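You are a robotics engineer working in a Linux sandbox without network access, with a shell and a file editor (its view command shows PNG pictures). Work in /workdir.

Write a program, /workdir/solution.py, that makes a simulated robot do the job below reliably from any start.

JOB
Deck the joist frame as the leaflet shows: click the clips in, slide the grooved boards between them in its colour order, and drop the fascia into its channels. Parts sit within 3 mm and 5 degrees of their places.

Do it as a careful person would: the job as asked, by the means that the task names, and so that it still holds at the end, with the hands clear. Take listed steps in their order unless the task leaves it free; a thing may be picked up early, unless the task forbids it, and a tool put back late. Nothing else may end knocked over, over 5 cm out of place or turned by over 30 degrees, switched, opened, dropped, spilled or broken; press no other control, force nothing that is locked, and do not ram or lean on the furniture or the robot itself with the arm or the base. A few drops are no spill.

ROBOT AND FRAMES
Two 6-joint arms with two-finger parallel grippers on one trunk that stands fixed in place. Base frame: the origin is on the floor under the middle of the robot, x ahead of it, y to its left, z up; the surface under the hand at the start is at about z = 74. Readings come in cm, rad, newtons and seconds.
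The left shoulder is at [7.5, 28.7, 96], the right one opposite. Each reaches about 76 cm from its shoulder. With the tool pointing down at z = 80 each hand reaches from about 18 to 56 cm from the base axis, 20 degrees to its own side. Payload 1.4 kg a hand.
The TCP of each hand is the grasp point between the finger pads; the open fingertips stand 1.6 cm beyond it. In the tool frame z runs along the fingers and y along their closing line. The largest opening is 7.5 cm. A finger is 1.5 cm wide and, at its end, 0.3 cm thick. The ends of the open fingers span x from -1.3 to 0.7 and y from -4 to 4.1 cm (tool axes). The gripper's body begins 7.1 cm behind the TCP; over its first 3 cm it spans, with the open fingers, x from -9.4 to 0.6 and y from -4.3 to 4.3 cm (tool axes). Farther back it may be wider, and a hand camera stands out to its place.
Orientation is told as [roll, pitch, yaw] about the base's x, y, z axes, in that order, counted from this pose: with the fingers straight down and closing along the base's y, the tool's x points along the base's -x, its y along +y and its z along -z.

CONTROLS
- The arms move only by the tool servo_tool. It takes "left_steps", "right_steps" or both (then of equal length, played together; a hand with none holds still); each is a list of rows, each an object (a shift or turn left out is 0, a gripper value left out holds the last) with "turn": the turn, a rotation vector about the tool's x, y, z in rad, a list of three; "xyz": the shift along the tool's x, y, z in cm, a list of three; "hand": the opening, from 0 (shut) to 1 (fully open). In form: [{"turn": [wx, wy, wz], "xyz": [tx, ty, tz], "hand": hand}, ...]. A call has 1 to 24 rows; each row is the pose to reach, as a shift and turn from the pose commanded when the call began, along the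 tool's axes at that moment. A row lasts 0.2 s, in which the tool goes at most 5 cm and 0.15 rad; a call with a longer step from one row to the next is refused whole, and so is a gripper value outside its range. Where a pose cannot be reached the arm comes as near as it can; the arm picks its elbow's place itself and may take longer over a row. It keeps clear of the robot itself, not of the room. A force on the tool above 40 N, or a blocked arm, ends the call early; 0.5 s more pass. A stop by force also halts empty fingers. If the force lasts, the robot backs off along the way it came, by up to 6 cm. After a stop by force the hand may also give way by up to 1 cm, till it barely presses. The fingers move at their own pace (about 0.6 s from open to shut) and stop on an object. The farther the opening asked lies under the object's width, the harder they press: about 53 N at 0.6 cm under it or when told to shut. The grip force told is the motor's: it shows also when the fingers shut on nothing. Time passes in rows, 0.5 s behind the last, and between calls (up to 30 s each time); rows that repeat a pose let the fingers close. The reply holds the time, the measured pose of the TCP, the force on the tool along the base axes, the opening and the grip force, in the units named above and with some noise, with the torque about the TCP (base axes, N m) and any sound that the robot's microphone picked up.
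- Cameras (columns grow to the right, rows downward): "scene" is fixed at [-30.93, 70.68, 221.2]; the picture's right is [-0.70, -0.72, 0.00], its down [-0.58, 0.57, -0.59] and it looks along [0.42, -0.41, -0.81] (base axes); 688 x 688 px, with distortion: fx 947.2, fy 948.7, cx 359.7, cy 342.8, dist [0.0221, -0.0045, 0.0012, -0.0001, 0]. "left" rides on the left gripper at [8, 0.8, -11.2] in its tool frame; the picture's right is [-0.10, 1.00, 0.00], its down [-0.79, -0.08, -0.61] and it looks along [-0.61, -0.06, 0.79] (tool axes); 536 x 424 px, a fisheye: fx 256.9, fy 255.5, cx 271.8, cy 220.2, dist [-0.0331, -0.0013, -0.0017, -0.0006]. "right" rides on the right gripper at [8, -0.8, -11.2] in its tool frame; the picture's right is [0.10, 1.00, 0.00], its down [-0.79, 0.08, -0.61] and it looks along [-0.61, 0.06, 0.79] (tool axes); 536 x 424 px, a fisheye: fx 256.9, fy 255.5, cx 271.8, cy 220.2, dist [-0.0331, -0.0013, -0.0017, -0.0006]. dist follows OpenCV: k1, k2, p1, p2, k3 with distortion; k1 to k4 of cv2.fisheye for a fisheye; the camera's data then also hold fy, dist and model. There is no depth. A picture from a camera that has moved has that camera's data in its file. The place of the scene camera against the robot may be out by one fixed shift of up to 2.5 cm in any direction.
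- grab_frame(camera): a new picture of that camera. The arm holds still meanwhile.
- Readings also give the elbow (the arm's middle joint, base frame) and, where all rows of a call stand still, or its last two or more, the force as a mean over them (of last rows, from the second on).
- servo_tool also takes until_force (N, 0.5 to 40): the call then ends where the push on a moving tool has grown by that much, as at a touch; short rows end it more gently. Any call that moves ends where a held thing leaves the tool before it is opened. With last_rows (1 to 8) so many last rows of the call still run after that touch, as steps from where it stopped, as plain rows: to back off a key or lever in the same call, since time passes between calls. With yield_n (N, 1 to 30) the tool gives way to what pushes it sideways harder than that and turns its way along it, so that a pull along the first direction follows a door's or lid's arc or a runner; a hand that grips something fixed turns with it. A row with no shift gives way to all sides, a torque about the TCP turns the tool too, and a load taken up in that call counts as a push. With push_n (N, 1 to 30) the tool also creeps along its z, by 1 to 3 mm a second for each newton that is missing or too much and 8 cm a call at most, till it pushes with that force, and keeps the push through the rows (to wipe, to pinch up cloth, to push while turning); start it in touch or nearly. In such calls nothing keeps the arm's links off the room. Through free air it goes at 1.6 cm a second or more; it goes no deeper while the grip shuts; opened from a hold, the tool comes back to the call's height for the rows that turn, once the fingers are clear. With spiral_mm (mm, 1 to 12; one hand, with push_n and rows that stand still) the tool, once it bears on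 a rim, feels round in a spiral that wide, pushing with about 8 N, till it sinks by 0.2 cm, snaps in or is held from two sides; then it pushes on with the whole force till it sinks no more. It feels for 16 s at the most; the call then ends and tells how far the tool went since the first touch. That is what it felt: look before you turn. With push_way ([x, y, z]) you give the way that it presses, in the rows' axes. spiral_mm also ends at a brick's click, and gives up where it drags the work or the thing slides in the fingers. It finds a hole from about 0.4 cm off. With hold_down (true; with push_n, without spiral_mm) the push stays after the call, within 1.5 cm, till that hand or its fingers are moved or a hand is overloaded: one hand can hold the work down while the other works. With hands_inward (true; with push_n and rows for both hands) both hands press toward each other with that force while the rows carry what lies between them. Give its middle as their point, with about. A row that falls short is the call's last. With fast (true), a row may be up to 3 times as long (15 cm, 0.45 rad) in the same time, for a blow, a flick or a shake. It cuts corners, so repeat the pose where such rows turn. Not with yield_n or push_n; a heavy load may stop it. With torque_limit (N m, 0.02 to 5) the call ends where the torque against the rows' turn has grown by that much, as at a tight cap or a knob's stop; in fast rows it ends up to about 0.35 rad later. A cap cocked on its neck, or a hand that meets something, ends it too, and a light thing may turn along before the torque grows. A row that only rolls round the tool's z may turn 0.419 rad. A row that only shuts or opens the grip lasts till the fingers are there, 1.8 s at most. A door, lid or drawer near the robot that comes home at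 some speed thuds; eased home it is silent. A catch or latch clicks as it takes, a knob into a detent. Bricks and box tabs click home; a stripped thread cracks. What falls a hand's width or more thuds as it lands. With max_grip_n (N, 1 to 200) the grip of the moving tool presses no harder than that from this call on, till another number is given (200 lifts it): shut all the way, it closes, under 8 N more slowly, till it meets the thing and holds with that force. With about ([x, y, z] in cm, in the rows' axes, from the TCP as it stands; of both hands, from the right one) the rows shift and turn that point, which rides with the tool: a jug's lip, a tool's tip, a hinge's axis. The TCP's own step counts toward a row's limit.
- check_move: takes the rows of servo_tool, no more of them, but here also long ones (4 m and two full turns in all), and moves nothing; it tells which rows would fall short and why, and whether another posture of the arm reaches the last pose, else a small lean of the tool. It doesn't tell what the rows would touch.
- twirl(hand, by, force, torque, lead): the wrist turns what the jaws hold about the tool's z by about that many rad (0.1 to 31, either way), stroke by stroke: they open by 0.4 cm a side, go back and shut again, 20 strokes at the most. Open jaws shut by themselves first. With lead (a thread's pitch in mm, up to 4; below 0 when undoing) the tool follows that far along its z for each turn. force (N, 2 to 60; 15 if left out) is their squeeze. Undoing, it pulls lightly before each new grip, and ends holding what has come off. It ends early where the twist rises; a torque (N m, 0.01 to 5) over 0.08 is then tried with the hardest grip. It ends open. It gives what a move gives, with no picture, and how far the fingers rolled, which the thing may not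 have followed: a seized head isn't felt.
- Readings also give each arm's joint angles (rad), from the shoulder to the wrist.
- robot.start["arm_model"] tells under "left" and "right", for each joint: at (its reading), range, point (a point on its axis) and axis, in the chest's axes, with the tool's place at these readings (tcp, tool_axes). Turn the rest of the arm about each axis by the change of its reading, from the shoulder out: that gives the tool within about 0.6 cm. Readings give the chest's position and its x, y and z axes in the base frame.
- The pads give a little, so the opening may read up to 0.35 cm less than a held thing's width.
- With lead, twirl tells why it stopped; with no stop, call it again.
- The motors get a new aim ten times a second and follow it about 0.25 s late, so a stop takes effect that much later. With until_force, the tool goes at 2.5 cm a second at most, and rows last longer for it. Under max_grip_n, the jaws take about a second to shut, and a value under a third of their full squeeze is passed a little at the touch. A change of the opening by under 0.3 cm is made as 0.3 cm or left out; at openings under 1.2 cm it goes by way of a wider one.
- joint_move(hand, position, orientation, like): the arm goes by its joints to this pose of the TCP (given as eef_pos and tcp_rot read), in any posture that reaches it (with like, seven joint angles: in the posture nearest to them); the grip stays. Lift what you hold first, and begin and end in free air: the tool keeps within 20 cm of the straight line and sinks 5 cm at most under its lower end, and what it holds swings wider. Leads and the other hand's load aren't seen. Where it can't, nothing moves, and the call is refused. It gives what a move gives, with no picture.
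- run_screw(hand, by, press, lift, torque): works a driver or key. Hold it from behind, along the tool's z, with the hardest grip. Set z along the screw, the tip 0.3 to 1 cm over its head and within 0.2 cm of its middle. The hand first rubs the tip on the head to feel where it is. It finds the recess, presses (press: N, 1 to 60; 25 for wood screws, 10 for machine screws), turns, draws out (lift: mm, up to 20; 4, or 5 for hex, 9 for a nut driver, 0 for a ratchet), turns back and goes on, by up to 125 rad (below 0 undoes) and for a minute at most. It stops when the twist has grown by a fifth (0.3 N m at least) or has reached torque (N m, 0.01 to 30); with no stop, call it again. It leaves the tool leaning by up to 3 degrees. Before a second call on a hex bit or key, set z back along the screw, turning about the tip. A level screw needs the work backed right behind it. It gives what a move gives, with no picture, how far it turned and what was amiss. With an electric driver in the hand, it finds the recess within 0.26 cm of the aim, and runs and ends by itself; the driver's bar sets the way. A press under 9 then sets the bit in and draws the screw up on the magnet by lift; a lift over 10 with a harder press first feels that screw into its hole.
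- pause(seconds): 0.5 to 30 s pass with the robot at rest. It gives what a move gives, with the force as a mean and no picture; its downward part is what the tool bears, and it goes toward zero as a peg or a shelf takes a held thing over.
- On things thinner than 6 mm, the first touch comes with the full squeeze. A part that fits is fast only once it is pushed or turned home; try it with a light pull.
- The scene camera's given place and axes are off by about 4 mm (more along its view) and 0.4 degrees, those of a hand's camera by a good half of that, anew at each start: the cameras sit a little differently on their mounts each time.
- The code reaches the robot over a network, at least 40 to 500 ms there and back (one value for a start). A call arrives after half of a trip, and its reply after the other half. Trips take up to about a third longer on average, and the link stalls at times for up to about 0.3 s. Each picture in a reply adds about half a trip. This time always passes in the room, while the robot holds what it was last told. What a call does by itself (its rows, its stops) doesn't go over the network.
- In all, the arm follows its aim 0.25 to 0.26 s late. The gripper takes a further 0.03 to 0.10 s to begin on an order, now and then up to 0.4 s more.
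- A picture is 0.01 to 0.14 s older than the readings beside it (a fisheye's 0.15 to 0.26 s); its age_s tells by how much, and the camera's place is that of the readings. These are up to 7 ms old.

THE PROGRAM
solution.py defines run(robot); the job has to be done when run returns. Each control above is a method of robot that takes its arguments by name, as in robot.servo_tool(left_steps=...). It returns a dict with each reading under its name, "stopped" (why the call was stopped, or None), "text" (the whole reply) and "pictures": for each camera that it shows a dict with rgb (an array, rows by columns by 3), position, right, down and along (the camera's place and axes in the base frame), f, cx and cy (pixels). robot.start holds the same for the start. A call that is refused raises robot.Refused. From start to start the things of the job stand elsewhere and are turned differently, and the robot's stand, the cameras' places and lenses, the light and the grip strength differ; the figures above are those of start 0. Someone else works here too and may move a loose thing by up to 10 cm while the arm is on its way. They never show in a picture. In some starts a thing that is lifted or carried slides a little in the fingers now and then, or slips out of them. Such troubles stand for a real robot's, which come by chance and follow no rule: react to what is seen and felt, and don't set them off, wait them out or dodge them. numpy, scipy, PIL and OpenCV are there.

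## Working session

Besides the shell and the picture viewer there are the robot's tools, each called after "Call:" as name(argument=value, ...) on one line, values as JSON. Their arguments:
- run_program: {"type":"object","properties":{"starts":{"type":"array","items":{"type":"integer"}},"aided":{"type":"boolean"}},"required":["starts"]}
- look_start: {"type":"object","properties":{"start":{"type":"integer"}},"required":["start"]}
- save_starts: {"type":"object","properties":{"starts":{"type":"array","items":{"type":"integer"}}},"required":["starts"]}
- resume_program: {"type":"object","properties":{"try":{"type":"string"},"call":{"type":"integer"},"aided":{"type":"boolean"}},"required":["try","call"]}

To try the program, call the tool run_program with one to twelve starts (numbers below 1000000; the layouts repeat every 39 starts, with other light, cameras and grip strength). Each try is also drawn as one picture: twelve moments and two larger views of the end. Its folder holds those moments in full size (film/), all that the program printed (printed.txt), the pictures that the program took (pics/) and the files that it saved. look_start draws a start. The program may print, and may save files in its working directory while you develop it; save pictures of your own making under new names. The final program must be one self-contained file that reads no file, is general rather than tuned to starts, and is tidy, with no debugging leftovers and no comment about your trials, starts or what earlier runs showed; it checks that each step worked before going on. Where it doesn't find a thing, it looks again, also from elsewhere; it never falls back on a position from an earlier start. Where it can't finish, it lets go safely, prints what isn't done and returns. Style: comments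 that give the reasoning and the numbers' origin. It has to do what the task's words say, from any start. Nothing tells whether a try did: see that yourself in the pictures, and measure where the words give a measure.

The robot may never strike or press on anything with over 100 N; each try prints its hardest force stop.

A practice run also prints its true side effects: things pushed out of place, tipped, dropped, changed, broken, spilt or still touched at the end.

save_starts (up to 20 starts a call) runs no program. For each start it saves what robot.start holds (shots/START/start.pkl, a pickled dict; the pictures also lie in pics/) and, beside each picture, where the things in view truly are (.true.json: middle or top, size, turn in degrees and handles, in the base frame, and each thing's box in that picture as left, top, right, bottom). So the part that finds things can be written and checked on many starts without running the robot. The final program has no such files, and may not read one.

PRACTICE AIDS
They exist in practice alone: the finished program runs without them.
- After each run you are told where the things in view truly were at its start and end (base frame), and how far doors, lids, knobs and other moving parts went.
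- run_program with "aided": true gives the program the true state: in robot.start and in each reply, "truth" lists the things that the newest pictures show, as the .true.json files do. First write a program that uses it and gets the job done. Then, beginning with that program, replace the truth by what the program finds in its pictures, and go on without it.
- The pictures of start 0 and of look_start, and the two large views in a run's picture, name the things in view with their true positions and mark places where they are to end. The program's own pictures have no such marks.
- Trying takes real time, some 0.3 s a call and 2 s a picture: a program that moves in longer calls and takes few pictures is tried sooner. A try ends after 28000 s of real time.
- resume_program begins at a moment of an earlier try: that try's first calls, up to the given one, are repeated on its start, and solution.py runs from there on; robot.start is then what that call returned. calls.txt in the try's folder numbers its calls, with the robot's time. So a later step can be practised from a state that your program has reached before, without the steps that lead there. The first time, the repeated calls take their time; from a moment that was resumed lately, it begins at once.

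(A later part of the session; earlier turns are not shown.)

```bash
cd /workdir && wc -l src/*.py && ls && cat src/00_head.py src/10_geom.py
```

```text
     5 src/00_head.py
    99 src/10_geom.py
   344 src/20_vision.py
   179 src/30_parts.py
   302 src/40_hand.py
   283 src/50_room.py
   194 src/60_clips.py
    83 src/65_watch.py
   205 src/70_porter.py
   268 src/75_boards.py
   120 src/80_fascia.py
    40 src/85_job.py
    37 src/89_dev.py
  2159 total
acc.py
acc2.py
acc3.py
ba.pkl
ba.py
base0.py
build.sh
c1.py
c2.py
c3.py
c4.pkl
c4.py
c5.pkl
c5.py
c6.pkl
c6.py
c7.py
c8.py
c9.py
ch.py
cl.py
co.pkl
co.py
co2.pkl
co2.py
co3.py
co4.py
core.py
ctx.sh
distr.py
dv.py
e1.py
e2.py
e3.py
ed.py
edge.py
f0.py
f1.py
f2.py
f3.py
final.sh
fing.py
fing2.py
fpos.pkl
g1.py
g2.py
g3.py
g4.py
hull.py
k1.py
k10.py
k11.py
k12.py
k2.py
k9.py
kin.py
last.sh
lay.py
lib.py
m0.py
pf.py
pics
plan.out
plan.py
plan2.out
plan2.py
plan_b.out
q1.py
q10.py
q11.py
q12.py
q2.py
q3.py
q4.py
q5.py
q6.py
q7.py
q8.py
q9.py
r1.py
re1.py
runs
s1.py
s2.py
s3.py
shots
solution.py
src
src_027
src_031
src_036
src_038
st.py
start0
t1.py
t2.py
t3.py
t4.py
t5.py
tr.py
v
vw.py
w1.py
w2.py
white.pkl
x10.py
x11.py
x12.py
x13.py
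x3.py
x4.py
x5.py
x6.py
x7.py
x8.py
x9.py
"""Deck a joist frame: eight clips, three grooved boards (grey, beige, red, from the left) and the fascia.

The arms' readings are off by millimetres and degrees, so every fine move is steered by the hand cameras, which
fit the parts' known shapes to their pictures. Each step checks its result, and is tried anew after a setback.
"""
import functools
import itertools
import re

import cv2
import numpy as np
from scipy.spatial.transform import Rotation
import pickle  #DBG
np.set_printoptions(linewidth=200, suppress=True, precision=2)  #DBG
LOG = []  #DBG

# ---------------------------------------------------------------------------
# Poses: 4x4 matrices, lengths in cm, angles in degrees unless said otherwise
# ---------------------------------------------------------------------------

inv = np.linalg.inv
norm = np.linalg.norm
UP = np.array([0.0, 0.0, 1.0])
DOWN = np.diag([-1.0, 1.0, -1.0])  # tool axes at roll = pitch = yaw = 0


class Setback(Exception):
    """A step did not work; the text says what was seen."""


class Slip(Setback):
    """A held thing has left the fingers."""


def pose(p=(0, 0, 0), R=None):
    T = np.eye(4)
    T[:3, 3] = p
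    if R is not None:
        T[:3, :3] = R
    return T


def shift(x=0.0, y=0.0, z=0.0):
    return pose((x, y, z))


def spin(roll=0.0, pitch=0.0, yaw=0.0):
    return pose(R=Rotation.from_euler('xyz', [roll, pitch, yaw], degrees=True).as_matrix())


def tool_at(p, lean=0.0, yaw=0.0):
    """Tool pose with the fingers leaning forward from the vertical by `lean`."""
    return pose(p) @ spin(0, -lean, yaw) @ pose(R=DOWN)


def turned(rotvec):
    return Rotation.from_rotvec(rotvec).as_matrix()


def rotvec(R):
    return Rotation.from_matrix(R[:3, :3]).as_rotvec()


def apply(T, points):
    return np.asarray(points, float) @ T[:3, :3].T + T[:3, 3]


def between(A, B, part):
    return pose(A[:3, 3] + part * (B - A)[:3, 3], turned(part * rotvec(B[:3, :3] @ A[:3, :3].T)) @ A[:3, :3])


def heading(T):
    return np.degrees(np.arctan2(T[1, 0], T[0, 0]))


def tilt(T):
    return np.degrees(np.arccos(np.clip(T[2, 2], -1, 1)))


def corners(box):
    return np.array([(x, y, z) for x in box[0] for y in box[1] for z in box[2]], float)


def grown(box, margin):
    return np.array(box, float) + (-margin, margin)


def levelled(camera, seen, height):
    """The camera's true pose, given a thing that it has `seen` and that lies level at this height."""
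    up = camera[:3, :3] @ seen[:3, 2]
    axis = np.cross(up, (0, 0, 1))
    camera = pose(camera[:3, 3], turned(axis / (norm(axis) + 1e-12) * np.arccos(min(up[2], 1))) @ camera[:3, :3])
    return shift(z=height - (camera @ seen)[2, 3]) @ camera


def distance_to_box(points, T, box):
    local, (low, high) = apply(inv(T), points), np.array(box, float).T
    return norm(np.maximum(np.maximum(low - local, local - high), 0), axis=-1)


def show(T):  #DBG
    return f"{T[:3, 3]} {Rotation.from_matrix(T[:3, :3]).as_euler('xyz', degrees=True)}"  #DBG
```

```bash
cd /workdir && cat src/40_hand.py src/50_room.py
```

```text
# ---------------------------------------------------------------------------
# Arms and hands
# ---------------------------------------------------------------------------

JOINTS = [0, 1, 3, 4, 5, 6]  # the third of the seven readings is a dummy
STIFFNESS = np.array([80, 80, 80, 10, 10, 10])  # N m/rad, as the joints give under a push on the table
ELBOW = 0.6  # rad. The arm is straight at 0.25; bent this far it has 0.8 cm of reach to spare, at 0.9 rad 2.8 cm.
PLAY = np.array([0.012, 0.0, 0.025, 0.025, 0.025, 0.025])  # rad: a little over twice what friction holds each joint back


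def camera_pose(picture):
    axes = np.array([picture[name] for name in ('right', 'down', 'along')]).T
    return pose(picture['position'], turned(rotvec(axes)))


class Arm:
    """The arm's kinematics, from the model that the robot gives at the start."""

    def __init__(self, start, side):
        model = start['arm_model'][side]
        chest = pose(start['chest position'], np.array(start['chest axes']).T)
        self.home = np.array(model['at'])[JOINTS]
        self.axes = np.array(model['axis'])[JOINTS] @ chest[:3, :3].T
        self.axes /= norm(self.axes, axis=1, keepdims=True)
        self.pivots = apply(chest, np.array(model['point'])[JOINTS])
        self.limits = np.array(model['range'])[JOINTS].T
        self.tool = chest @ pose(model['tcp'], turned(rotvec(np.array(model['tool_axes']).T)))

    def forward(self, joints):
        """Tool pose and its Jacobian."""
        T, axes, pivots = np.eye(4), [], []
        for axis, pivot, R in zip(self.axes, self.pivots, turned(self.axes * (joints - self.home)[:, None])):
            axes.append(T[:3, :3] @ axis)
            pivots.append(apply(T, pivot))
            T = T @ pose(pivot - R @ pivot, R)
        T = T @ self.tool
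        return T, np.vstack([np.cross(axes, T[:3, 3] - pivots).T, np.transpose(axes)])

    def solve(self, target, joints=None):
        """Joint angles for a tool pose, or None if it is out of reach."""
        joints = self.home if joints is None else joints
        scale = np.array([1, 1, 1, 20, 20, 20.0])  # a radian counts like the hand's length
        for _ in range(40):
            T, J = self.forward(joints)
            miss = np.r_[target[:3, 3] - T[:3, 3], rotvec(target[:3, :3] @ T[:3, :3].T)] * scale
            if norm(miss) < 0.005:
                return joints
            J = J * scale[:, None]
            step = J.T @ np.linalg.solve(J @ J.T + 0.2 * np.eye(6), miss)
            joints = np.clip(joints + step * min(1, 0.4 / np.abs(step).max()), *self.limits)
        return None

    def allows(self, joints, elbow):
        """A solution with the elbow still bent by that much (rad) and no joint at its stop."""
        return joints is not None and joints[2] > elbow and \
            np.all(joints > self.limits[0] + 0.06) and np.all(joints < self.limits[1] - 0.06)


class Hand:
    """One hand. Poses given to it are true ones: `offset` and `twist` turn readings into them."""

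    def __init__(self, robot, side):
        self.robot, self.side = robot, side
        self.mirror = 1 if side == 'right' else -1
        self.arm = Arm(robot.start, side)
        self.offset, self.twist = np.zeros(3), np.eye(3)
        self.table_colour = np.array([140.0, 128.0, 110.0])  # a first guess: the room's light is warm
        self.sounds = set()  # heard during its calls
        self.load = None  # the width of what it holds
        self.cargo = np.zeros((0, 3))  # points on that, if it is long (tool axes)
        self.note(robot.start)
        self.aim = self.reading
        self.first_picture = robot.start['pictures'][side]
        self.mount = self.given_mount = inv(self.reading) @ camera_pose(self.first_picture)

    def note(self, reply):
        R = Rotation.from_euler('xyz', reply[self.side + '_tcp_rot']).as_matrix() @ DOWN
        self.reading = pose(reply[self.side + '_eef_pos'], R)
        self.joints = np.array(reply[self.side + '_joint angles'])[JOINTS]
        self.force = np.array(reply[self.side + '_wrist_force'])
        self.gap = reply[self.side + '_finger_gap']
        self.reply = reply
        self.sounds.update(sound for sound in ('snap', 'pop') if re.search(f'heard.*{sound}', reply['text']))

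    @property
    def pose(self):
        return self.as_true(self.reading)

    @property
    def camera(self):
        return self.pose @ self.mount

    def as_true(self, T):
        return pose(T[:3, 3] + self.offset, self.twist @ T[:3, :3])

    def as_read(self, T):
        return pose(T[:3, 3] - self.offset, self.twist.T @ T[:3, :3])

    def correct(self, true_camera, reading=None):
        """Take over where a picture showed the camera to be (at an earlier reading, if given)."""
        T, reading = true_camera @ inv(self.mount), self.reading if reading is None else reading
        self.offset = T[:3, 3] - reading[:3, 3]
        self.twist = turned(rotvec(T[:3, :3] @ reading[:3, :3].T))

    def reaches(self, T, elbow=ELBOW):
        return self.arm.allows(self.arm.solve(self.as_read(T)), elbow)

    def strain(self, T):
        """What a pose costs: infinite out of reach, and something where the arm is stretched or its wrist wound up."""
        joints = self.arm.solve(self.as_read(T))
        if not self.arm.allows(joints, ELBOW):
            return np.inf
        spare = min((joints - self.arm.limits[0]).min(), (self.arm.limits[1] - joints).min())
        return 5 * max(0, 1.1 - joints[2]) + 25 * max(0, 0.85 - joints[2]) + 10 * max(0, 0.25 - spare)

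    def off_body(self, T, gap):
        """Least distance of the hand and its load from the robot's body, which the robot judges by the readings."""
        balls = hand_hull(self.mirror, gap)
        if self.load:
            balls = np.vstack([balls, np.pad(self.cargo, ((0, 0), (0, 1)))])
        return min((distance_to_box(apply(self.as_read(T), balls[:, :3]), np.eye(4), box) - balls[:, 3]).min() for box in ROBOT_BOXES)

    def drawn_in(self, T):
        """The pose, drawn towards the shoulder until the elbow is well bent."""
        inward = (self.arm.pivots[0] - T[:3, 3]) * (1, 1, 0)
        steps = (pose(inward / norm(inward) * step) @ T for step in range(8))
        return next((step for step in steps if self.reaches(step, 0.75)), T)

    def detour(self, start, end):
        """Poses to pass on the way, if a straight line would run a joint into its stop: those of a move by the joints."""
        first, last = (self.arm.solve(self.as_read(T)) for T in (start, end))
        joints, parts = first, np.arange(1, 6) / 6
        for part in parts:
            if joints is not None:
                joints = self.arm.solve(self.as_read(between(start, end, part)), joints)
                joints = joints if self.arm.allows(joints, 0.3) else None
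        if first is None or last is None or (joints is not None and np.abs(joints - last).max() < 1):
            return []
        vias = [self.as_true(self.arm.forward(first + part * (last - first))[0]) for part in parts]
        print('   DETOUR')  #DBG
        return [pose((*T[:2, 3], between(start, end, part)[2, 3]), T[:3, :3]) for T, part in zip(vias, parts)]

    def crossing(self, start, end):
        """Poses to pass between these two. A long load that turns close by would hit the robot, so it is taken further out."""
        for out in range(0, 16, 2):
            way = [shift(out) @ start, *self.detour(shift(out) @ start, shift(out) @ end), shift(out) @ end]
            if all(self.off_body(between(a, b, part), self.gap) > 0 for a, b in zip(way, way[1:]) for part in np.arange(1, 8) / 8):
                if out: print('   OUT', out)  #DBG
                return way if out else way[1:-1]
        return self.detour(start, end)

    def told(self, words):
        return words in self.reply['text']

    def send(self, aims, gap=None, **options):
        """One call through these commanded poses; tells whether it ran to its end."""
        rows = []
        for aim in aims:
            step = inv(self.aim) @ aim
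            rows.append({'xyz': step[:3, 3].tolist(), 'turn': rotvec(step).tolist()})
            if gap is not None:
                rows[-1]['hand'] = gap / FULL_GAP
        self.note(self.robot.servo_tool(**{self.side + '_steps': rows}, **options))
        # A call that is cut short leaves the command where the tool stands.
        whole = not self.reply['stopped'] and not self.told('out of reach') and not self.told('now the measured')
        self.aim = aims[-1] if whole else self.reading
        extra = [t for t in self.reply['text'].split('\n') if not t.startswith(('left_', 'right_', 'time_s', 'chest', 'left joints', 'right joints'))]  #DBG
        print(f"   {self.side[0]} t={self.reply['time_s']} n={len(rows)} at {self.pose[:3, 3]} lag {self.reading[:3, 3] - aims[-1][:3, 3]} F {self.force} gap {self.gap}/{self.reply[self.side + '_gripper_force']:.0f} { {k: v for k, v in options.items() if k != 'push_way'} or ''} {extra or ''}")  #DBG
        if self.told('heard') and not self.told('heard: snap'): print('!', self.reply['time_s'], [t for t in extra if 'heard' in t])  #DBG
        if self.told('out of reach'):  # the arm is still swinging from its sudden halt
            self.note({**self.robot.pause(seconds=1.0), 'text': self.reply['text'], 'stopped': self.reply['stopped']})
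            self.aim = self.reading
        if self.load and self.gap < 0.55 * self.load:
            self.load = None
            raise Slip(f'what the {self.side} hand held has slipped out')
        return whole

    def follow(self, aims, gap=None, pace=4.5, rest=1, **options):
        """Go through commanded poses in straight lines at up to `pace` cm a row, then rest some rows.

        The arms are springy and would swing on after a sudden stop, so each leg is eased in and out.
        """
        rows, last = [], self.aim
        for aim in aims:
            way, turn = aim[:3, 3] - last[:3, 3], rotvec(aim[:3, :3] @ last[:3, :3].T)
            count = int(np.ceil(np.pi / 2 * max(norm(way) / pace, norm(turn) / 0.14, 1e-6)))
            rows += [between(last, aim, part) for part in (1 - np.cos(np.pi * np.arange(1, count + 1) / count)) / 2]
            last = aim
        rows += [last] * rest
        calls = np.array_split(np.arange(len(rows)), (len(rows) + 23) // 24)
        return all(self.send(rows[call[0]:call[-1] + 1], gap, **options) for call in calls)

    def move(self, *targets, **options):
        return self.follow([self.as_read(T) for T in targets], **options)

    def miss(self, target, point):
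        """Shift and turn that would bring `point` (tool axes) to where it is with the tool at the target."""
        return ((target - self.pose) @ point)[:3, 3], rotvec(target[:3, :3] @ self.pose[:3, :3].T)

    def aimed_off(self, target, point, askew):
        """The command plus what the tool misses. A turn under `askew` (rad) would only be lost in the wrist's friction."""
        way, turn = self.miss(target, point)
        turn = turned(turn * (norm(turn) >= askew))
        return pose(self.aim[:3, 3] + way - (turn - np.eye(3)) @ self.pose[:3, :3] @ point[:3, 3], turn @ self.aim[:3, :3])

    def settle(self, target, within=0.1, tries=3, above=0.15, askew=0.015, point=shift()):
        """Joint friction leaves the tool some millimetres off its command, so aim off by what is missing.

        It is content with `point` `within` this distance sideways, up to `above` too high or low, and `askew`.
        """
        for attempt in range(tries + 1):
            way, turn = self.miss(target, point)
            if norm(way[:2]) < within and abs(way[2]) < above and norm(turn) < askew:
                return True
            # Friction accounts for a centimetre; a tool that lags more is up against something.
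            blocked = attempt and norm(self.aim[:3, 3] - self.reading[:3, 3]) > 1.8
            if attempt == tries or blocked or not self.follow([self.aimed_off(target, point, askew)], pace=1.5):
                return False

    def come_down(self, aim):
        """Reach a command from above, with each joint already turning the way that it turns to go further down.

        Friction then holds every joint back alike each time, and the tool goes on down without swerving.
        """
        joints = self.arm.solve(aim, self.joints)
        if joints is None:
            raise Setback(f'the {self.side} arm does not reach that far')
        rates = np.linalg.solve(self.arm.forward(joints)[1], (0, 0, -1, 0, 0, 0))
        run_up = shift(z=2.5) @ self.arm.forward(joints - np.where(rates > -0.001, PLAY, -PLAY))[0]
        self.follow([shift(z=1.5) @ self.aim, run_up, run_up, aim], pace=1.2, rest=2)

    def bent(self, T, point, forces):
        """Commands with which the tool at T (as read) pushes straight down through a point (tool axes) with these forces.

        The wrist is far softer than the shoulder, so a command that just sinks would push askew.
        Instead each joint is told to turn as far as the load would bend it.
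        """
        joints = self.arm.solve(T, self.joints)
        joints = self.joints if joints is None else joints
        free, J = self.arm.forward(joints)
        bend = J.T @ np.r_[-UP, np.cross(free[:3, :3] @ point, -UP)] / 100 / STIFFNESS
        return [T @ inv(free) @ self.arm.forward(joints + bend * force)[0] for force in forces]

    def press(self, point, force):
        """Push down until the force has grown by this much; the command goes half as far again, for the joints' friction."""
        before = self.aim
        aims = self.bent(before, point, np.arange(1, 25) / 16 * force)
        self.send(aims, until_force=force)
        if not self.reply['stopped']:
            last_row = re.search(r'the arm can: row (\d+)', self.reply['text'])
            self.aim = aims[int(last_row[1]) - 1 if last_row else -1]
            self.follow([before])

    def slide(self, way, **options):
        """Shift the command by this much along the base's axes."""
        return self.follow([pose(way) @ self.aim], **options)

    def grip(self, gap):
        self.load = None
        self.send([self.aim] * 3, gap)

    def view(self, picture, gap):
        """A picture of this hand's camera with the hand's own parts masked."""
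        view, to_camera = View(picture, self.table_colour), inv(self.mount)
        for side, lines in finger_lines(self.mirror, gap):
            for part in (slice(0, 2), slice(1, None)):
                view.cover(apply(to_camera, np.vstack([line[part] for line in lines])))
            root = ((-5, 0.6), side * (gap / 2 + np.array([0.25, 2.4])), (-7.5, -5))
            view.cover(apply(to_camera, corners(root)))
        # The rack and the body behind it, in slices, since the fisheye bends their edge.
        for y in np.arange(-4.8, 4, 1.6):
            view.cover(apply(to_camera, corners(((0, 0.7), (y, y + 1.6), (-14, -6.5)))))
        return view

    def look(self, masked=True):
        """A picture taken at rest: it is a quarter of a second old, so a swinging hand would be misplaced."""
< truncated lines 277-327 >
... to see first
        self.holder.seats = list(HOLDER_SEATS)
        self.parked = []                  # slots in which a clip stands loose
        self.clicked = []                 # slots in which a clip is home
        self.laid = {}                    # lanes with a board, and how far it is from home

    def other(self, hand):
        return self.left if hand is self.right else self.right

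    # -- getting about ------------------------------------------------------

    def clearance(self, hand, T, gap, but=()):
        """Least distance of the hand in this pose from the things on the table and the robot's body."""
        balls = hand_hull(hand.mirror, gap)
        boxes = [(self.frame, LEAFLET_BOX)]
        boxes += [(self.frame, box) for box in FRAME_BOXES if 'frame' not in but]
        boxes += [(thing.T, box) for thing in self.loose if thing.T is not None and thing not in but
                  for box in [thing.box] + thing.solids]
        centres = apply(T, balls[:, :3])
        return min(hand.off_body(T, gap), *((distance_to_box(centres, place, box) - balls[:, 3]).min() for place, box in boxes))

    def in_sight(self, hand, T, thing, place):
        """How much of the outline of a thing at this place the others leave in sight of a hand at T."""
        points, eye = apply(place, thing.shape().points), (T @ hand.mount)[:3, 3]
        hidden = [behind(apply(inv(other), points), apply(inv(other), eye), [grown(box, 0.6)]) for other, box in self.obstacles(thing)]
        return 1 - np.any(hidden, 0).mean()

    def travel(self, hand, target, gap=None, height=CLEAR + 2):
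        """Up to `height` (of the TCP), across, and down to the target; the other hand makes way first."""
        other = self.other(hand)
        aside = self.lookout(other, ASIDE)
        if norm(other.pose[:3, 3] - aside[:3, 3]) > 4:
            self.go(other, aside)
        self.go(hand, target, gap, height)

    def go(self, hand, target, gap=None, height=CLEAR + 2):
        way = [target]
        if norm(hand.pose[:2, 3] - target[:2, 3]) > 3 or norm(rotvec(inv(hand.pose) @ target)) > 0.5:
            up, over = (hand.drawn_in(shift(z=height - T[2, 3]) @ T) if T[2, 3] < height else None for T in (hand.pose, target))
            way = [up, *hand.crossing(hand.pose if up is None else up, target if over is None else over), over, target]
            way = [T for T in way if T is not None]
        if not hand.move(*way, gap=gap, rest=2) and (hand.reply['stopped'] or norm((hand.pose - target)[:3]) > 1.5):
            raise Setback(f'the {hand.side} arm was stopped on its way')
        # In free air the tool is within a centimetre of its true command, whatever a press has left over.
        if norm(hand.aim[:3, 3] - hand.reading[:3, 3]) > 1.0:
            hand.aim = hand.reading

    def lookout(self, hand, where=LOOKOUTS[0]):
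        x, y, z, lean = where
        return tool_at((x, -hand.mirror * y, z), lean)

    def withdraw(self, gap=None):
        """Both hands to their lookouts. The one that reaches further across goes first, or the other would bar its way."""
        for hand in sorted(self.hands, key=lambda hand: -hand.mirror * hand.pose[1, 3]):
            if norm((hand.pose - self.lookout(hand))[:3]) > 1.2:
                self.go(hand, self.lookout(hand))
            if gap is not None and abs(hand.gap - gap) > 0.5 and not hand.load:
                hand.grip(gap)

    def tamp(self, spot, force):
        """Push down on this spot (frame axes) with shut fingertips."""
        def tool(lean, above=0.0):
            return self.frame @ tool_at(spot + above * UP, lean) @ inv(FINGERTIP)

        costs = {(hand, lean): abs(lean - 22) / 10 + hand.strain(tool(lean)) + hand.strain(tool(lean, 3)) + 0.1 * max(0, hand.mirror * spot[1])
                 for hand in self.hands for lean in range(10, 50, 5) if self.clearance(hand, tool(lean), 0, ['frame']) > 1}
        if min(costs.values(), default=np.inf) == np.inf:
            raise Setback('no hand reaches the part that stands proud')
        hand, lean = min(costs, key=costs.get)
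        print('TAMP', spot, hand.side, lean)  #DBG
        self.travel(hand, tool(lean, 3), 0)
        for above in (1.2, 0.5, 0.5):
            self.sight_frame(hand, hand.look())
            hand.come_down(hand.aimed_off(tool(lean, above), FINGERTIP, 0.03))
        hand.slide(((tool(lean) - hand.pose)[2, 3] - 0.5) * UP, pace=0.5)
        print('  tip', (inv(self.frame) @ hand.pose @ FINGERTIP)[:3, 3] - spot)  #DBG
        hand.press(FINGERTIP[:3, 3], force)
        hand.slide(4 * UP, pace=1.5)

    # -- the frame ----------------------------------------------------------

    def fittings(self, but=None):
        """Boxes round the clips and boards on the frame, `but` the board in this lane."""
        solids = [box for slot in self.parked + self.clicked for box in clip_solids(*slot)]
        return solids + [laid_box(lane, short, 0 if short < HOME else 0.2) for lane, short in self.laid.items() if lane != but]

    def frame_edges(self, camera):
        """Boards that are home hide much of the frame, but serve in its stead: their tops are brighter than their sides."""
        eye, edges = (inv(self.frame) @ camera)[:3, 3], []
        for (tail, nose), sides, (_, top) in (laid_box(lane, 0) for lane, short in self.laid.items() if short < HOME):
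            edges += [((tail, y, top), (nose, y, top), (0, -out, 0), 16) for y, out in zip(sides, (-1, 1)) if out * (eye[1] - y) > 3]
            if tail - eye[0] > 3:
                edges.append(((tail, sides[0] + 0.5, top), (tail, sides[1] - 0.5, top), (1, 0, 0), 6))
        return frame_shape(self.fittings(), edges)

    def spot_frame(self, hand, view):
        """The frame's pose before the camera, or None. The wrist may be tilted by 6 degrees from its reading."""
        shape, guesses = frame_shape(), []
        for roll in (-4, 0, 4):
            for pitch in (-4, 0, 4):
                camera = pose(hand.camera[:3, 3], (spin(roll, pitch) @ hand.camera)[:3, :3])
                merit, T = sweep(view, camera, TABLE + FRAME_HEIGHT, shape, np.arange(-9, 10, 3))[0]
                guesses.append((merit, inv(camera) @ T))
        guesses.sort(key=lambda guess: -guess[0])
        fit = max((search(view, shape, T, (1.5, 1.5, 1.5, 3, 3, 3), 8) for _, T in guesses[:4]), key=Fit.hits)
        print('spot frame', fit.share, fit.count)  #DBG
        return fit.T if fit.share > 0.75 and fit.count > 150 else None

    def sight_frame(self, hand, view):
        """Correct the hand's pose by the frame in its picture; tells whether the frame showed."""
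        shape, fits = self.frame_edges(hand.camera), []
        for camera, starts in ((hand.camera, 1), (hand.camera, 8), (hand.reading @ hand.mount, 16)):
            fits.append(search(view, shape, inv(camera) @ self.frame, (1, 1, 1, 3, 3, 3), starts=starts))
            if fits[-1].share > 0.85:
                break
        fit = max(fits, key=Fit.hits)
        good = fit.share > 0.7 and fit.count > 40
        if good:
            hand.correct(self.frame @ inv(fit.T))
        print(f'   frame {fit.share:.2f}/{fit.count} {"" if good else "BAD "}offset {hand.offset} twist {np.degrees(rotvec(hand.twist))}')  #DBG
        return good

    def survey(self):
        """Calibrate both cameras and anchor the frame."""
        sightings = []
        for hand in self.hands:
            self.go(hand, self.lookout(hand), FULL_GAP)
        for hand in self.hands:
            calibrated = False
            for where in LOOKOUTS:
                if where != LOOKOUTS[0]:
                    self.travel(hand, self.lookout(hand, where))
                calibrated = calibrated or hand.calibrate()
                view = hand.look()
                seen = self.spot_frame(hand, view)
                if calibrated and seen is not None:
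                    sightings.append((hand, view, inv(seen), hand.reading))
                    break
            else:
                raise Setback(f'the {hand.side} camera does not find the joist frame')
        # A hand's position reads far better than its turn, so the line between the hands gives the frame's heading.
        in_frame = np.array([(camera @ inv(hand.mount))[:2, 3] for hand, _, camera, _ in sightings])
        as_read = np.array([reading[:2, 3] for *_, reading in sightings])
        self.frame = spin(yaw=np.angle(complex(*(as_read[0] - as_read[1])) / complex(*(in_frame[0] - in_frame[1])), True))
        self.frame[:3, 3] = (*(as_read.mean(0) - self.frame[:2, :2] @ in_frame.mean(0)), TABLE + FRAME_HEIGHT)
        print('frame', show(self.frame))  #DBG
        for hand, view, camera, reading in sightings:
            camera = self.frame @ camera
            hand.correct(camera, reading)
            # The commonest hue before the frame and beside it is the bare table's.
            top, seen = view.from_above(view.colour, camera, TABLE)
            off = np.abs(GRID - self.frame[:2, 3] + (4, 0))
            cells = top[seen & (off[..., 0] < 20) & (off[..., 1] < 36) & ((off[..., 0] > 13) | (off[..., 1] > 16))]
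            hues = shade(cells)[:, 1:]
            alike = max((norm(hues - hue, axis=1) < 0.06 for hue in hues[::50]), key=np.sum)
            balance = np.median(cells[alike], 0) / MID
            hand.table_colour = hand.table_colour * balance
            view.colour /= balance
            print('table', hand.table_colour, alike.mean())  #DBG
        # The boards lie to the left of the frame, holder and fascia to its right.
        for hand, view, camera, _ in sightings[::-1]:
            self.spot(view, self.frame @ camera, [t for t in self.loose if (t.size == BOARD) == (hand is self.left)])

    # -- loose things -------------------------------------------------------

    def obstacles(self, thing):
        """Poses and boxes of the frame and the other loose things."""
        return [(self.frame, box) for box in FRAME_BOXES] + \
               [(other.T, other.box) for other in self.loose if other is not thing and other.T is not None]

    def spot(self, view, camera, things):
        """Look all over one picture for these things."""
        free = view.free
        for thing in things:
            # What stands higher than its top hides it, and what is nearly as high could be taken for it.
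            view.free = free.copy()
            for T, (x, y, (low, high)) in self.obstacles(thing):
                low = max(low, thing.height - 0.6 - T[2, 3])
                if low < high:
                    view.cover(apply(inv(camera) @ T, corners((x, y, (low, high)))), 1)

            def fitted(T):
                return refine(view, thing.shape(T), T, (1, 1, 0.3, 1, 1, 4), (8, 6, 4, 3, 2, 2))

            found = sweep(view, camera, thing.height, thing.shape(), np.arange(-90, 90, 4), thing.cues(), 5)
            fits = [fitted(inv(camera) @ T) for _, T in found]
            best = max(fits, key=Fit.merit)
            if best.share < 0.95:
                fits += [fitted(best.T @ shift(along)) for along in np.arange(-6, 6.1, 1.5)]
            fits = [fit for fit in fits if distance_to_box((camera @ fit.T)[:3, 3], self.frame, TABLE_TOP) == 0 and
                    thing.shows(view, fit)]
            if fits:
                thing.rest_at(camera @ max(fits, key=Fit.merit).T)
                print('spotted', thing.name, show(thing.T))  #DBG
        view.free = free

    def review(self):
        """Somebody else works here too: see from the lookouts whether the loose things are still where they were."""
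        self.withdraw(FULL_GAP)
        views = [(hand, hand.look()) for hand in self.hands]
        views = [(hand.camera, view) for hand, view in views if self.sight_frame(hand, view)]
        for thing in self.loose:
            shares = []
            for camera, view in views if thing.T is not None else []:
                view.blocks = [(inv(camera) @ T, [box]) for T, box in self.obstacles(thing)]
                fit = search(view, thing.shape(inv(camera) @ thing.T), inv(camera) @ thing.T, (0.5, 0.5, 0.2, 1, 1, 2), 6)
                if fit.count > 0.5 * len(thing.shape().points):
                    shares.append(fit.share)
            print('   review', thing.name, np.array(shares))  #DBG
            if shares and max(shares) < 0.55:
                thing.T = None
        for camera, view in views:
            view.blocks = []
            self.spot(view, camera, [thing for thing in self.loose if thing.T is None])

    def find(self, thing):
        """Go from lookout to lookout until the thing is seen."""
        hands = self.hands if thing.size == BOARD else self.hands[::-1]
        for hand, where in itertools.product(hands, LOOKOUTS):
            if thing.T is not None:
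                return
            self.travel(hand, self.lookout(hand, where), FULL_GAP)
            view = hand.look()
            self.sight_frame(hand, view)
            self.spot(view, hand.camera, [thing])
        if thing.T is None:
            raise Setback(f'the {thing.name} is nowhere to be seen')

    def sight(self, hand, thing):
        """From close by: update where the thing lies, and the hand's tilt and height by it."""
        view, narrow = hand.look(), thing is self.fascia
        if narrow:
            self.sight_frame(hand, view)
        guess, before = inv(hand.camera) @ thing.T, thing.T
        view.blocks = [(inv(hand.camera) @ T, [grown(box, 0.3)]) for T, box in self.obstacles(thing)]
        for starts in (1, 8):
            fit = search(view, thing.shape(guess), guess, (1, 1, 0.4, 2, 1, 4) if narrow else (1, 1, 0.7, 2, 2, 4), starts=starts)
            if fit.share > 0.85:
                break
        if thing.groove and 0.5 < fit.share < 0.8:  # its grain can drown the faint edges of the grey one
            second = track(view, thing, fit.T, (0.3, 0.3, 0.3, 1, 1, 1.5))
            fit = second if second.share > 0.78 else fit
        moved = inv(guess) @ fit.T
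        print(f'   {thing.name} {fit.share:.2f}/{fit.count} moved', show(moved))  #DBG
        # It lies level, and the wrist is never 11 degrees from its reading.
        tipped = not narrow and tilt(hand.reading @ hand.mount @ fit.T) > 11
        if tipped or fit.count < 0.3 * len(thing.shape().points) or fit.share < (0.6 if narrow else 0.72):
            thing.T = None
            raise Setback(f'the {thing.name} is not where it was')
        if narrow:
            # Seen end on, it tells little but its heading and its place between the fingers.
            thing.T = thing.T @ shift(y=moved[1, 3]) @ spin(yaw=heading(moved))
        else:
            hand.correct(levelled(hand.camera, fit.T, thing.height))
            thing.rest_at(hand.camera @ fit.T)
        print('   at', show(thing.T), 'twist', np.degrees(rotvec(hand.twist)))  #DBG
        if norm((thing.T - before)[:2, 3]) > 2.5:
            raise Setback(f'the {thing.name} has been moved')
```

```bash
cd /workdir && sed -n 272,302p src/40_hand.py; sed -n 1,30p src/50_room.py; cat src/30_parts.py
```

```text
            view.cover(apply(to_camera, corners(((0, 0.7), (y, y + 1.6), (-14, -6.5)))))
        return view

    def look(self, masked=True):
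        """A picture taken at rest: it is a quarter of a second old, so a swinging hand would be misplaced."""
        for _ in range(3):
            picture = self.robot.grab_frame(camera=self.side)['pictures'][self.side]
            moved = norm((self.reading @ self.given_mount)[:3, 3] - picture['position'])
            if moved < 0.22:
                break
            print('   swinging', moved)  #DBG
            self.note(self.robot.pause(seconds=0.5))
        view = self.view(picture, self.gap) if masked else View(picture, self.table_colour)
        LOG.append(dict(side=self.side, picture=picture, reading=self.reading, pose=self.pose, mount=self.mount, white=self.table_colour, gap=self.gap, t=self.reply['time_s'], truth=getattr(self.robot, 'truth', None)))  #DBG
        print(f'   pic {len(LOG) - 1} {self.side}')  #DBG
        return view

    def calibrate(self):
        """The camera sits some 2 mm off its given place; its view of the open fingers tells how."""
        view = self.look(masked=False)
        # Turned about the camera, so that the slack stays a shift of 2 mm and a turn of 0.2 degrees.
        shape = finger_shape(self.mirror, self.gap)
        shape.points = shape.points - self.mount[:3, 3]
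        to_eye = pose(self.mount[:3, 3])
        fit = search(view, shape, inv(self.mount) @ to_eye, (0.2, 0.2, 0.2, 0.2, 0.2, 0.2), radius=10)
        print('calib', self.side, fit.share, fit.count, show(to_eye @ inv(fit.T)))  #DBG
        if fit.share > 0.6:
            self.mount = to_eye @ inv(fit.T)
        return fit.share > 0.6


# ---------------------------------------------------------------------------
# The work place: what is where
# ---------------------------------------------------------------------------

# Tool poses (x, y, z, lean) of the left hand from which its camera overlooks the table; the right
# hand's are their mirror images. An idle hand waits further out, so that the other can reach across the middle.
LOOKOUTS = [(31, 27, 102, 22), (25, 27, 102, 0), (36, 10, 102, 22), (38, 40, 100, 25), (26, 8, 102, 0), (28, 22, 90, -15)]
ASIDE = (28, 45, 102, 15)
# The fascia, 7.5 cm high, is the tallest thing on the table; fingers and load pass 2.5 cm over it.
CLEAR = TABLE + 10
TABLE_TOP = ((-30, 24), (-52, 41), (-8, 6))  # in frame axes; what lies further off belongs to other work


class Room:
    """Both hands and all that they have seen. The frame is screwed down, so it anchors every pose."""

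    def __init__(self, robot):
        self.left, self.right = self.hands = Hand(robot, 'left'), Hand(robot, 'right')
        self.frame = None
        self.holder = Thing('clip holder', (10, 16, 2), WOOD, (-0.05, 0.19, 0.33))
        self.fascia = Thing('fascia', (25.6, 1.6, 7.5), LIGHT, (0.55, 0.0, 0.0))
        self.grey = Thing('grey board', BOARD, WARM, (-0.05, 0.06, 0.09), spread=0.05)
        self.beige = Thing('beige board', BOARD, WOOD, (0.15, 0.18, 0.37))
        self.red = Thing('red board', BOARD, RED, (-0.8, 0.65, 0.28), spread=0.18, inset=0.055)
        self.loose = [self.fascia, self.red, self.holder, self.beige, self.grey]  # the plainest to see first
        self.holder.seats = list(HOLDER_SEATS)
        self.parked = []                  # slots in which a clip stands loose
        self.clicked = []                 # slots in which a clip is home
        self.laid = {}                    # lanes with a board, and how far it is from home

# ---------------------------------------------------------------------------
# The kit's measures, taken from pictures of it from several sides
# ---------------------------------------------------------------------------

TABLE = 74.0
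# Frame axes: origin on the joists' top amid the eight slots, x towards the back stop, y to the left.
FRAME_HEIGHT = 5.0
JOIST_X, JOIST_HALF = 5.0, 1.91
SLOT_YS = (9.6, 3.2, -3.2, -9.6)
SLOT_HALF = (0.8, 0.3)
RAIL_IN, RAIL_OUT, RAIL_FRONT, RAIL_BACK = 11.52, 13.67, -8.55, 10.45
STOP_X, STOP_TOP = 8.55, 2.9
FRAME_BOXES = [((-10.65, RAIL_BACK), (-RAIL_OUT, RAIL_OUT), (-FRAME_HEIGHT, 0)),
               ((-8.5, RAIL_BACK), (-RAIL_IN, RAIL_IN), (0, STOP_TOP))]
FRAME_SOLIDS = [((x - JOIST_HALF, x + JOIST_HALF), (-RAIL_IN, RAIL_IN), (-FRAME_HEIGHT, 0)) for x in (-JOIST_X, JOIST_X)] + \
               [((RAIL_FRONT, RAIL_BACK), y, (-FRAME_HEIGHT, 0)) for y in ((-RAIL_OUT, -RAIL_IN), (RAIL_IN, RAIL_OUT))] + \
               [((STOP_X, RAIL_BACK), (-RAIL_IN, RAIL_IN), (-FRAME_HEIGHT, STOP_TOP))]
LEAFLET_BOX = ((17, 35), (-34, 16), (-FRAME_HEIGHT, 22))  # it stands behind the frame and leans away
# The robot's own platform and shoulders, in base axes, with the margin that it keeps from them.
ROBOT_BOXES = [((-15, 16), (-45.5, 45.5), (TABLE, 90))] + [((0, 10.5), (y - 4.5, y + 4.5), (90, 104)) for y in (-30, 30)]
BOARD, GROOVE = (17.0, 5.6, 2.5), (-1.57, -0.82)  # the grooves' heights count from the board's top
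HOME = 0.15  # a board counts as home this near the back stop: half of what the job allows
# Holder axes: origin amid its top, x along the clips' fins.
HOLDER_SEATS = [(x, y) for x in (-2.5, 2.5) for y in (5.7, 1.9, -1.9, -5.7)]
# Clip axes: origin where the fin stands on the wood, x along the fin.
CLIP_TOP, CLIP_TENON = 2.45, 1.2
CLIP_BOX = ((-1.3, 1.3), (-0.95, 0.95), (-CLIP_TENON, CLIP_TOP))


def prism(plan, heights):
    """Corners of an upright prism whose plan is mirrored about x and y."""
    return np.array([(a * x, b * y, z) for x, y in plan for a in (1, -1) for b in (1, -1) for z in heights])


CLIP_PARTS = [prism([(0.77, 0.29)], (-CLIP_TENON, 0)),          # tenon
              prism([(0.81, 0.34), (1.3, 0.1)], (0, CLIP_TOP)),  # fin
              prism([(0.55, 0.94), (1.3, 0.6)], (1.14, 1.34))]   # wings


def clip_solids(x, y, z=0.0):
    """Boxes round a standing clip's fin and wings, with 1.5 mm to spare."""
    return [((x - 1.45, x + 1.45), (y - 0.45, y + 0.45), (z - 0.2, z + CLIP_TOP + 0.15)),
            ((x - 1.45, x + 1.45), (y - 1.1, y + 1.1), (z + 0.95, z + 1.55))]


def laid_box(lane, short, spare=0.0):
    """The box round a board that lies in a lane, this far short of the back stop."""
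    return grown(((STOP_X - short - BOARD[0], STOP_X - short), (lane - BOARD[1] / 2, lane + BOARD[1] / 2), (0, BOARD[2])), spare)


def frame_shape(extra_solids=(), extra_edges=()):
    edges = list(extra_edges)
    for x in (-JOIST_X, JOIST_X):
        for s in (-1, 1):
            edges.append(((x + s * JOIST_HALF, -RAIL_IN, 0), (x + s * JOIST_HALF, RAIL_IN, 0), (-s, 0, 0), 30))
            for y in SLOT_YS:
                dx, dy = s * SLOT_HALF[0], s * SLOT_HALF[1]
                edges.append(((x - 0.6, y + dy, 0), (x + 0.6, y + dy, 0), (0, s, 0), 4))
                edges.append(((x + dx, y - 0.1, 0), (x + dx, y + 0.1, 0), (s, 0, 0), 1))
    for s in (-1, 1):
        inner, outer = s * RAIL_IN, s * RAIL_OUT
        edges += [((RAIL_FRONT, outer, 0), (RAIL_BACK, outer, 0), (0, -s, 0), 30),
                  ((-3, inner, 0), (3, inner, 0), (0, s, 0), 10),
                  ((RAIL_FRONT, inner, 0), (-7, inner, 0), (0, s, 0), 3),
                  ((RAIL_FRONT, inner, 0), (RAIL_FRONT, outer, 0), (1, 0, 0), 5),
                  ((STOP_X, inner, STOP_TOP), (RAIL_BACK, inner, STOP_TOP), (0, -s, 0), 3)]
    edges.append(((STOP_X, -RAIL_IN, STOP_TOP), (STOP_X, RAIL_IN, STOP_TOP), (1, 0, 0), 24))
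    return Shape(edges, WOOD, FRAME_SOLIDS + list(extra_solids))


def blackness(colours):
    """1 for the clips' colour, which has under half of the table's brightness and none of the wood's hue."""
    green, red, _ = np.moveaxis(shade(colours), -1, 0)
    return np.clip((-0.45 - green) / 0.3, 0, 1) * (red < 0.35)


class Thing:
    """A loose box on the table. Its axes start amid its top; `T` is where it was last seen.

    `colour` is the shade of its top, and `spread` how far its hue may stray from that. Its edges show `inset`
    inside their places: they are slightly rounded, and blur eats into a dark thing.
    """

    def __init__(self, name, size, tint, colour, spread=0.12, inset=0.03):
        self.name, self.size, self.tint, self.colour = name, size, tint, np.array(colour)
        self.spread, self.inset = spread, inset
        self.box = ((-size[0] / 2, size[0] / 2), (-size[1] / 2, size[1] / 2), (-size[2], 0))
        self.height = TABLE + size[2]
        self.groove = GROOVE if size == BOARD else ()
        self.seats = []  # where clips stand on it
        self.T = None

    @property
    def solids(self):
        return [box for seat in self.seats for box in clip_solids(*seat)]

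    def rest_at(self, T):
        self.T = shift(*T[:2, 3], self.height) @ spin(yaw=heading(T))

    def shape(self, seen=None):
        """The top's edges. Given its pose before the camera, those over a side in sight go by brightness."""
        edges, half = [], np.array([self.size[0] / 2, self.size[1] / 2, 0])
        for axis in (0, 1):
            run = half * np.eye(3)[1 - axis]
            for out in (np.eye(3)[axis], -np.eye(3)[axis]):
                edges.append((half * out - run, half * out + run, -out, max(6, int(3 * self.size[1 - axis]))))
        shape = Shape(edges, self.tint, self.solids)
        if seen is not None:
            ways = inv(seen)[:3, 3] - shape.points
            # The side's height as an angle; 0.008 rad are two pixels.
            shape.tints[self.size[2] * (ways * -shape.bright).sum(1) / (ways ** 2).sum(1) > 0.008] = LIGHT
        return shape

    def likeness(self, colours):
        # The arms' shadows can halve the brightness, but leave the hue alone.
        own = np.exp(-0.5 * norm((shade(colours) - self.colour) / (0.6, self.spread, self.spread), axis=-1) ** 2)
        return np.maximum(own, blackness(colours)) if self.seats else own

    def cues(self):
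        """Colours to expect: its own on its top, and black amid each clip."""
        points = self.shape().points
        cues = [(self.likeness, np.vstack([0.4 * points, 0.8 * points]))]
        return cues + [(blackness, np.array([(x, y, CLIP_TOP / 2) for x, y in self.seats]))] * bool(self.seats)

    def shows(self, view, fit):
        """Whether a fit has most of the outline in sight, on edges and round the right colours."""
        ratings = []
        for rate, spots in self.cues():
            spots = apply(fit.T, spots)
            pixels = view.project(spots[view.shows(spots)])
            ratings.append(np.quantile(rate(sample(view.colour, pixels)), 0.7) if len(pixels) else 0)
        print(f'   {self.name} {fit.share:.2f}/{fit.count} like', np.array(ratings))  #DBG
        return fit.count > 0.55 * len(self.shape().points) and fit.share > 0.75 and min(ratings) > 0.3


# Outline of the open right gripper as its camera sees it (tool axes; the left one is its mirror
# image): per finger the pad's far edge and the outer edge, each from the tip back.
FINGER_OUTLINES = {
    -1: ([(0.26, -3.78, 1.79), (-1.15, -3.75, 1.04), (-4.47, -3.92, -2.98)],
         [(0.58, -4.02, 1.59), (0.60, -4.50, -1.19), (0.52, -6.12, -4.90), (0.35, -6.27, -6.10)]),
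    1: ([(0.33, 3.82, 1.73), (-0.75, 3.74, 1.39), (-5.04, 3.97, -3.61)],
        [(0.64, 4.01, 1.44), (0.64, 4.48, -1.20), (0.65, 6.28, -5.55)])}
FULL_GAP = 7.5
FINGERTIP = shift(0.6, 0, 1.6)  # its corner on the camera's side, the lowest point of a leaning finger


def finger_lines(mirror, gap):
    """Per finger: its side (+-1 along the tool's y) and both outlines at this opening."""
    for side, lines in FINGER_OUTLINES.items():
        closing = (0, side * (gap - FULL_GAP) / 2, 0)
        yield side * mirror, [(np.array(line) + closing) * (1, mirror, 1) for line in lines]


def hand_hull(mirror, gap):
    """Balls (centre in tool axes, radius) round the camera, its bracket, the wrist, the fingers and the body."""
    balls = [(8.8, -0.7 * mirror, -12.3, 2.0), (4, 0, -13, 1.0), (0, 0, -21, 4.5)]
    for s in (-1, 1):
        balls += [(x, s * (gap / 2 + r), z, r) for x, z, r in ((0, 1.3, 0.15), (0.2, -1.2, 0.4), (-2.6, -1.2, 0.4),
                                                               (0, -3.5, 0.8), (-0.6, -5.5, 1.2), (-6, -5.5, 1.2))]
        balls.append((-8.4, s * 3.3, -8, 1.2))
    return np.array(balls)


def hand_boxes(gap):
    """Boxes (tool axes) round the fingers' ends, their roots, the body, the wrist and the camera."""
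    tips, roots = gap / 2 + 0.9, gap / 2 + 2.6
    return [((-3.4, 0.9), (-tips, tips), (-1.3, 1.9)), ((-6.5, 0.9), (-roots, roots), (-7, -1.3)),
            ((-9.6, 2), (-5, 5), (-10.5, -6.5)), ((-6, 6), (-6, 6), (-28, -10.5)), ((0, 10.3), (-2.3, 2.3), (-14, -10.6))]


def finger_shape(mirror, gap):
    edges = []
    for side, lines in finger_lines(mirror, gap):
        for line, bright in zip(lines, (-side, side)):
            for a, b in zip(line, line[1:]):
                edges.append((a + 0.1 * (b - a), b - 0.1 * (b - a), (0, bright, 0), 8))
    return Shape(edges, LIGHT)
```

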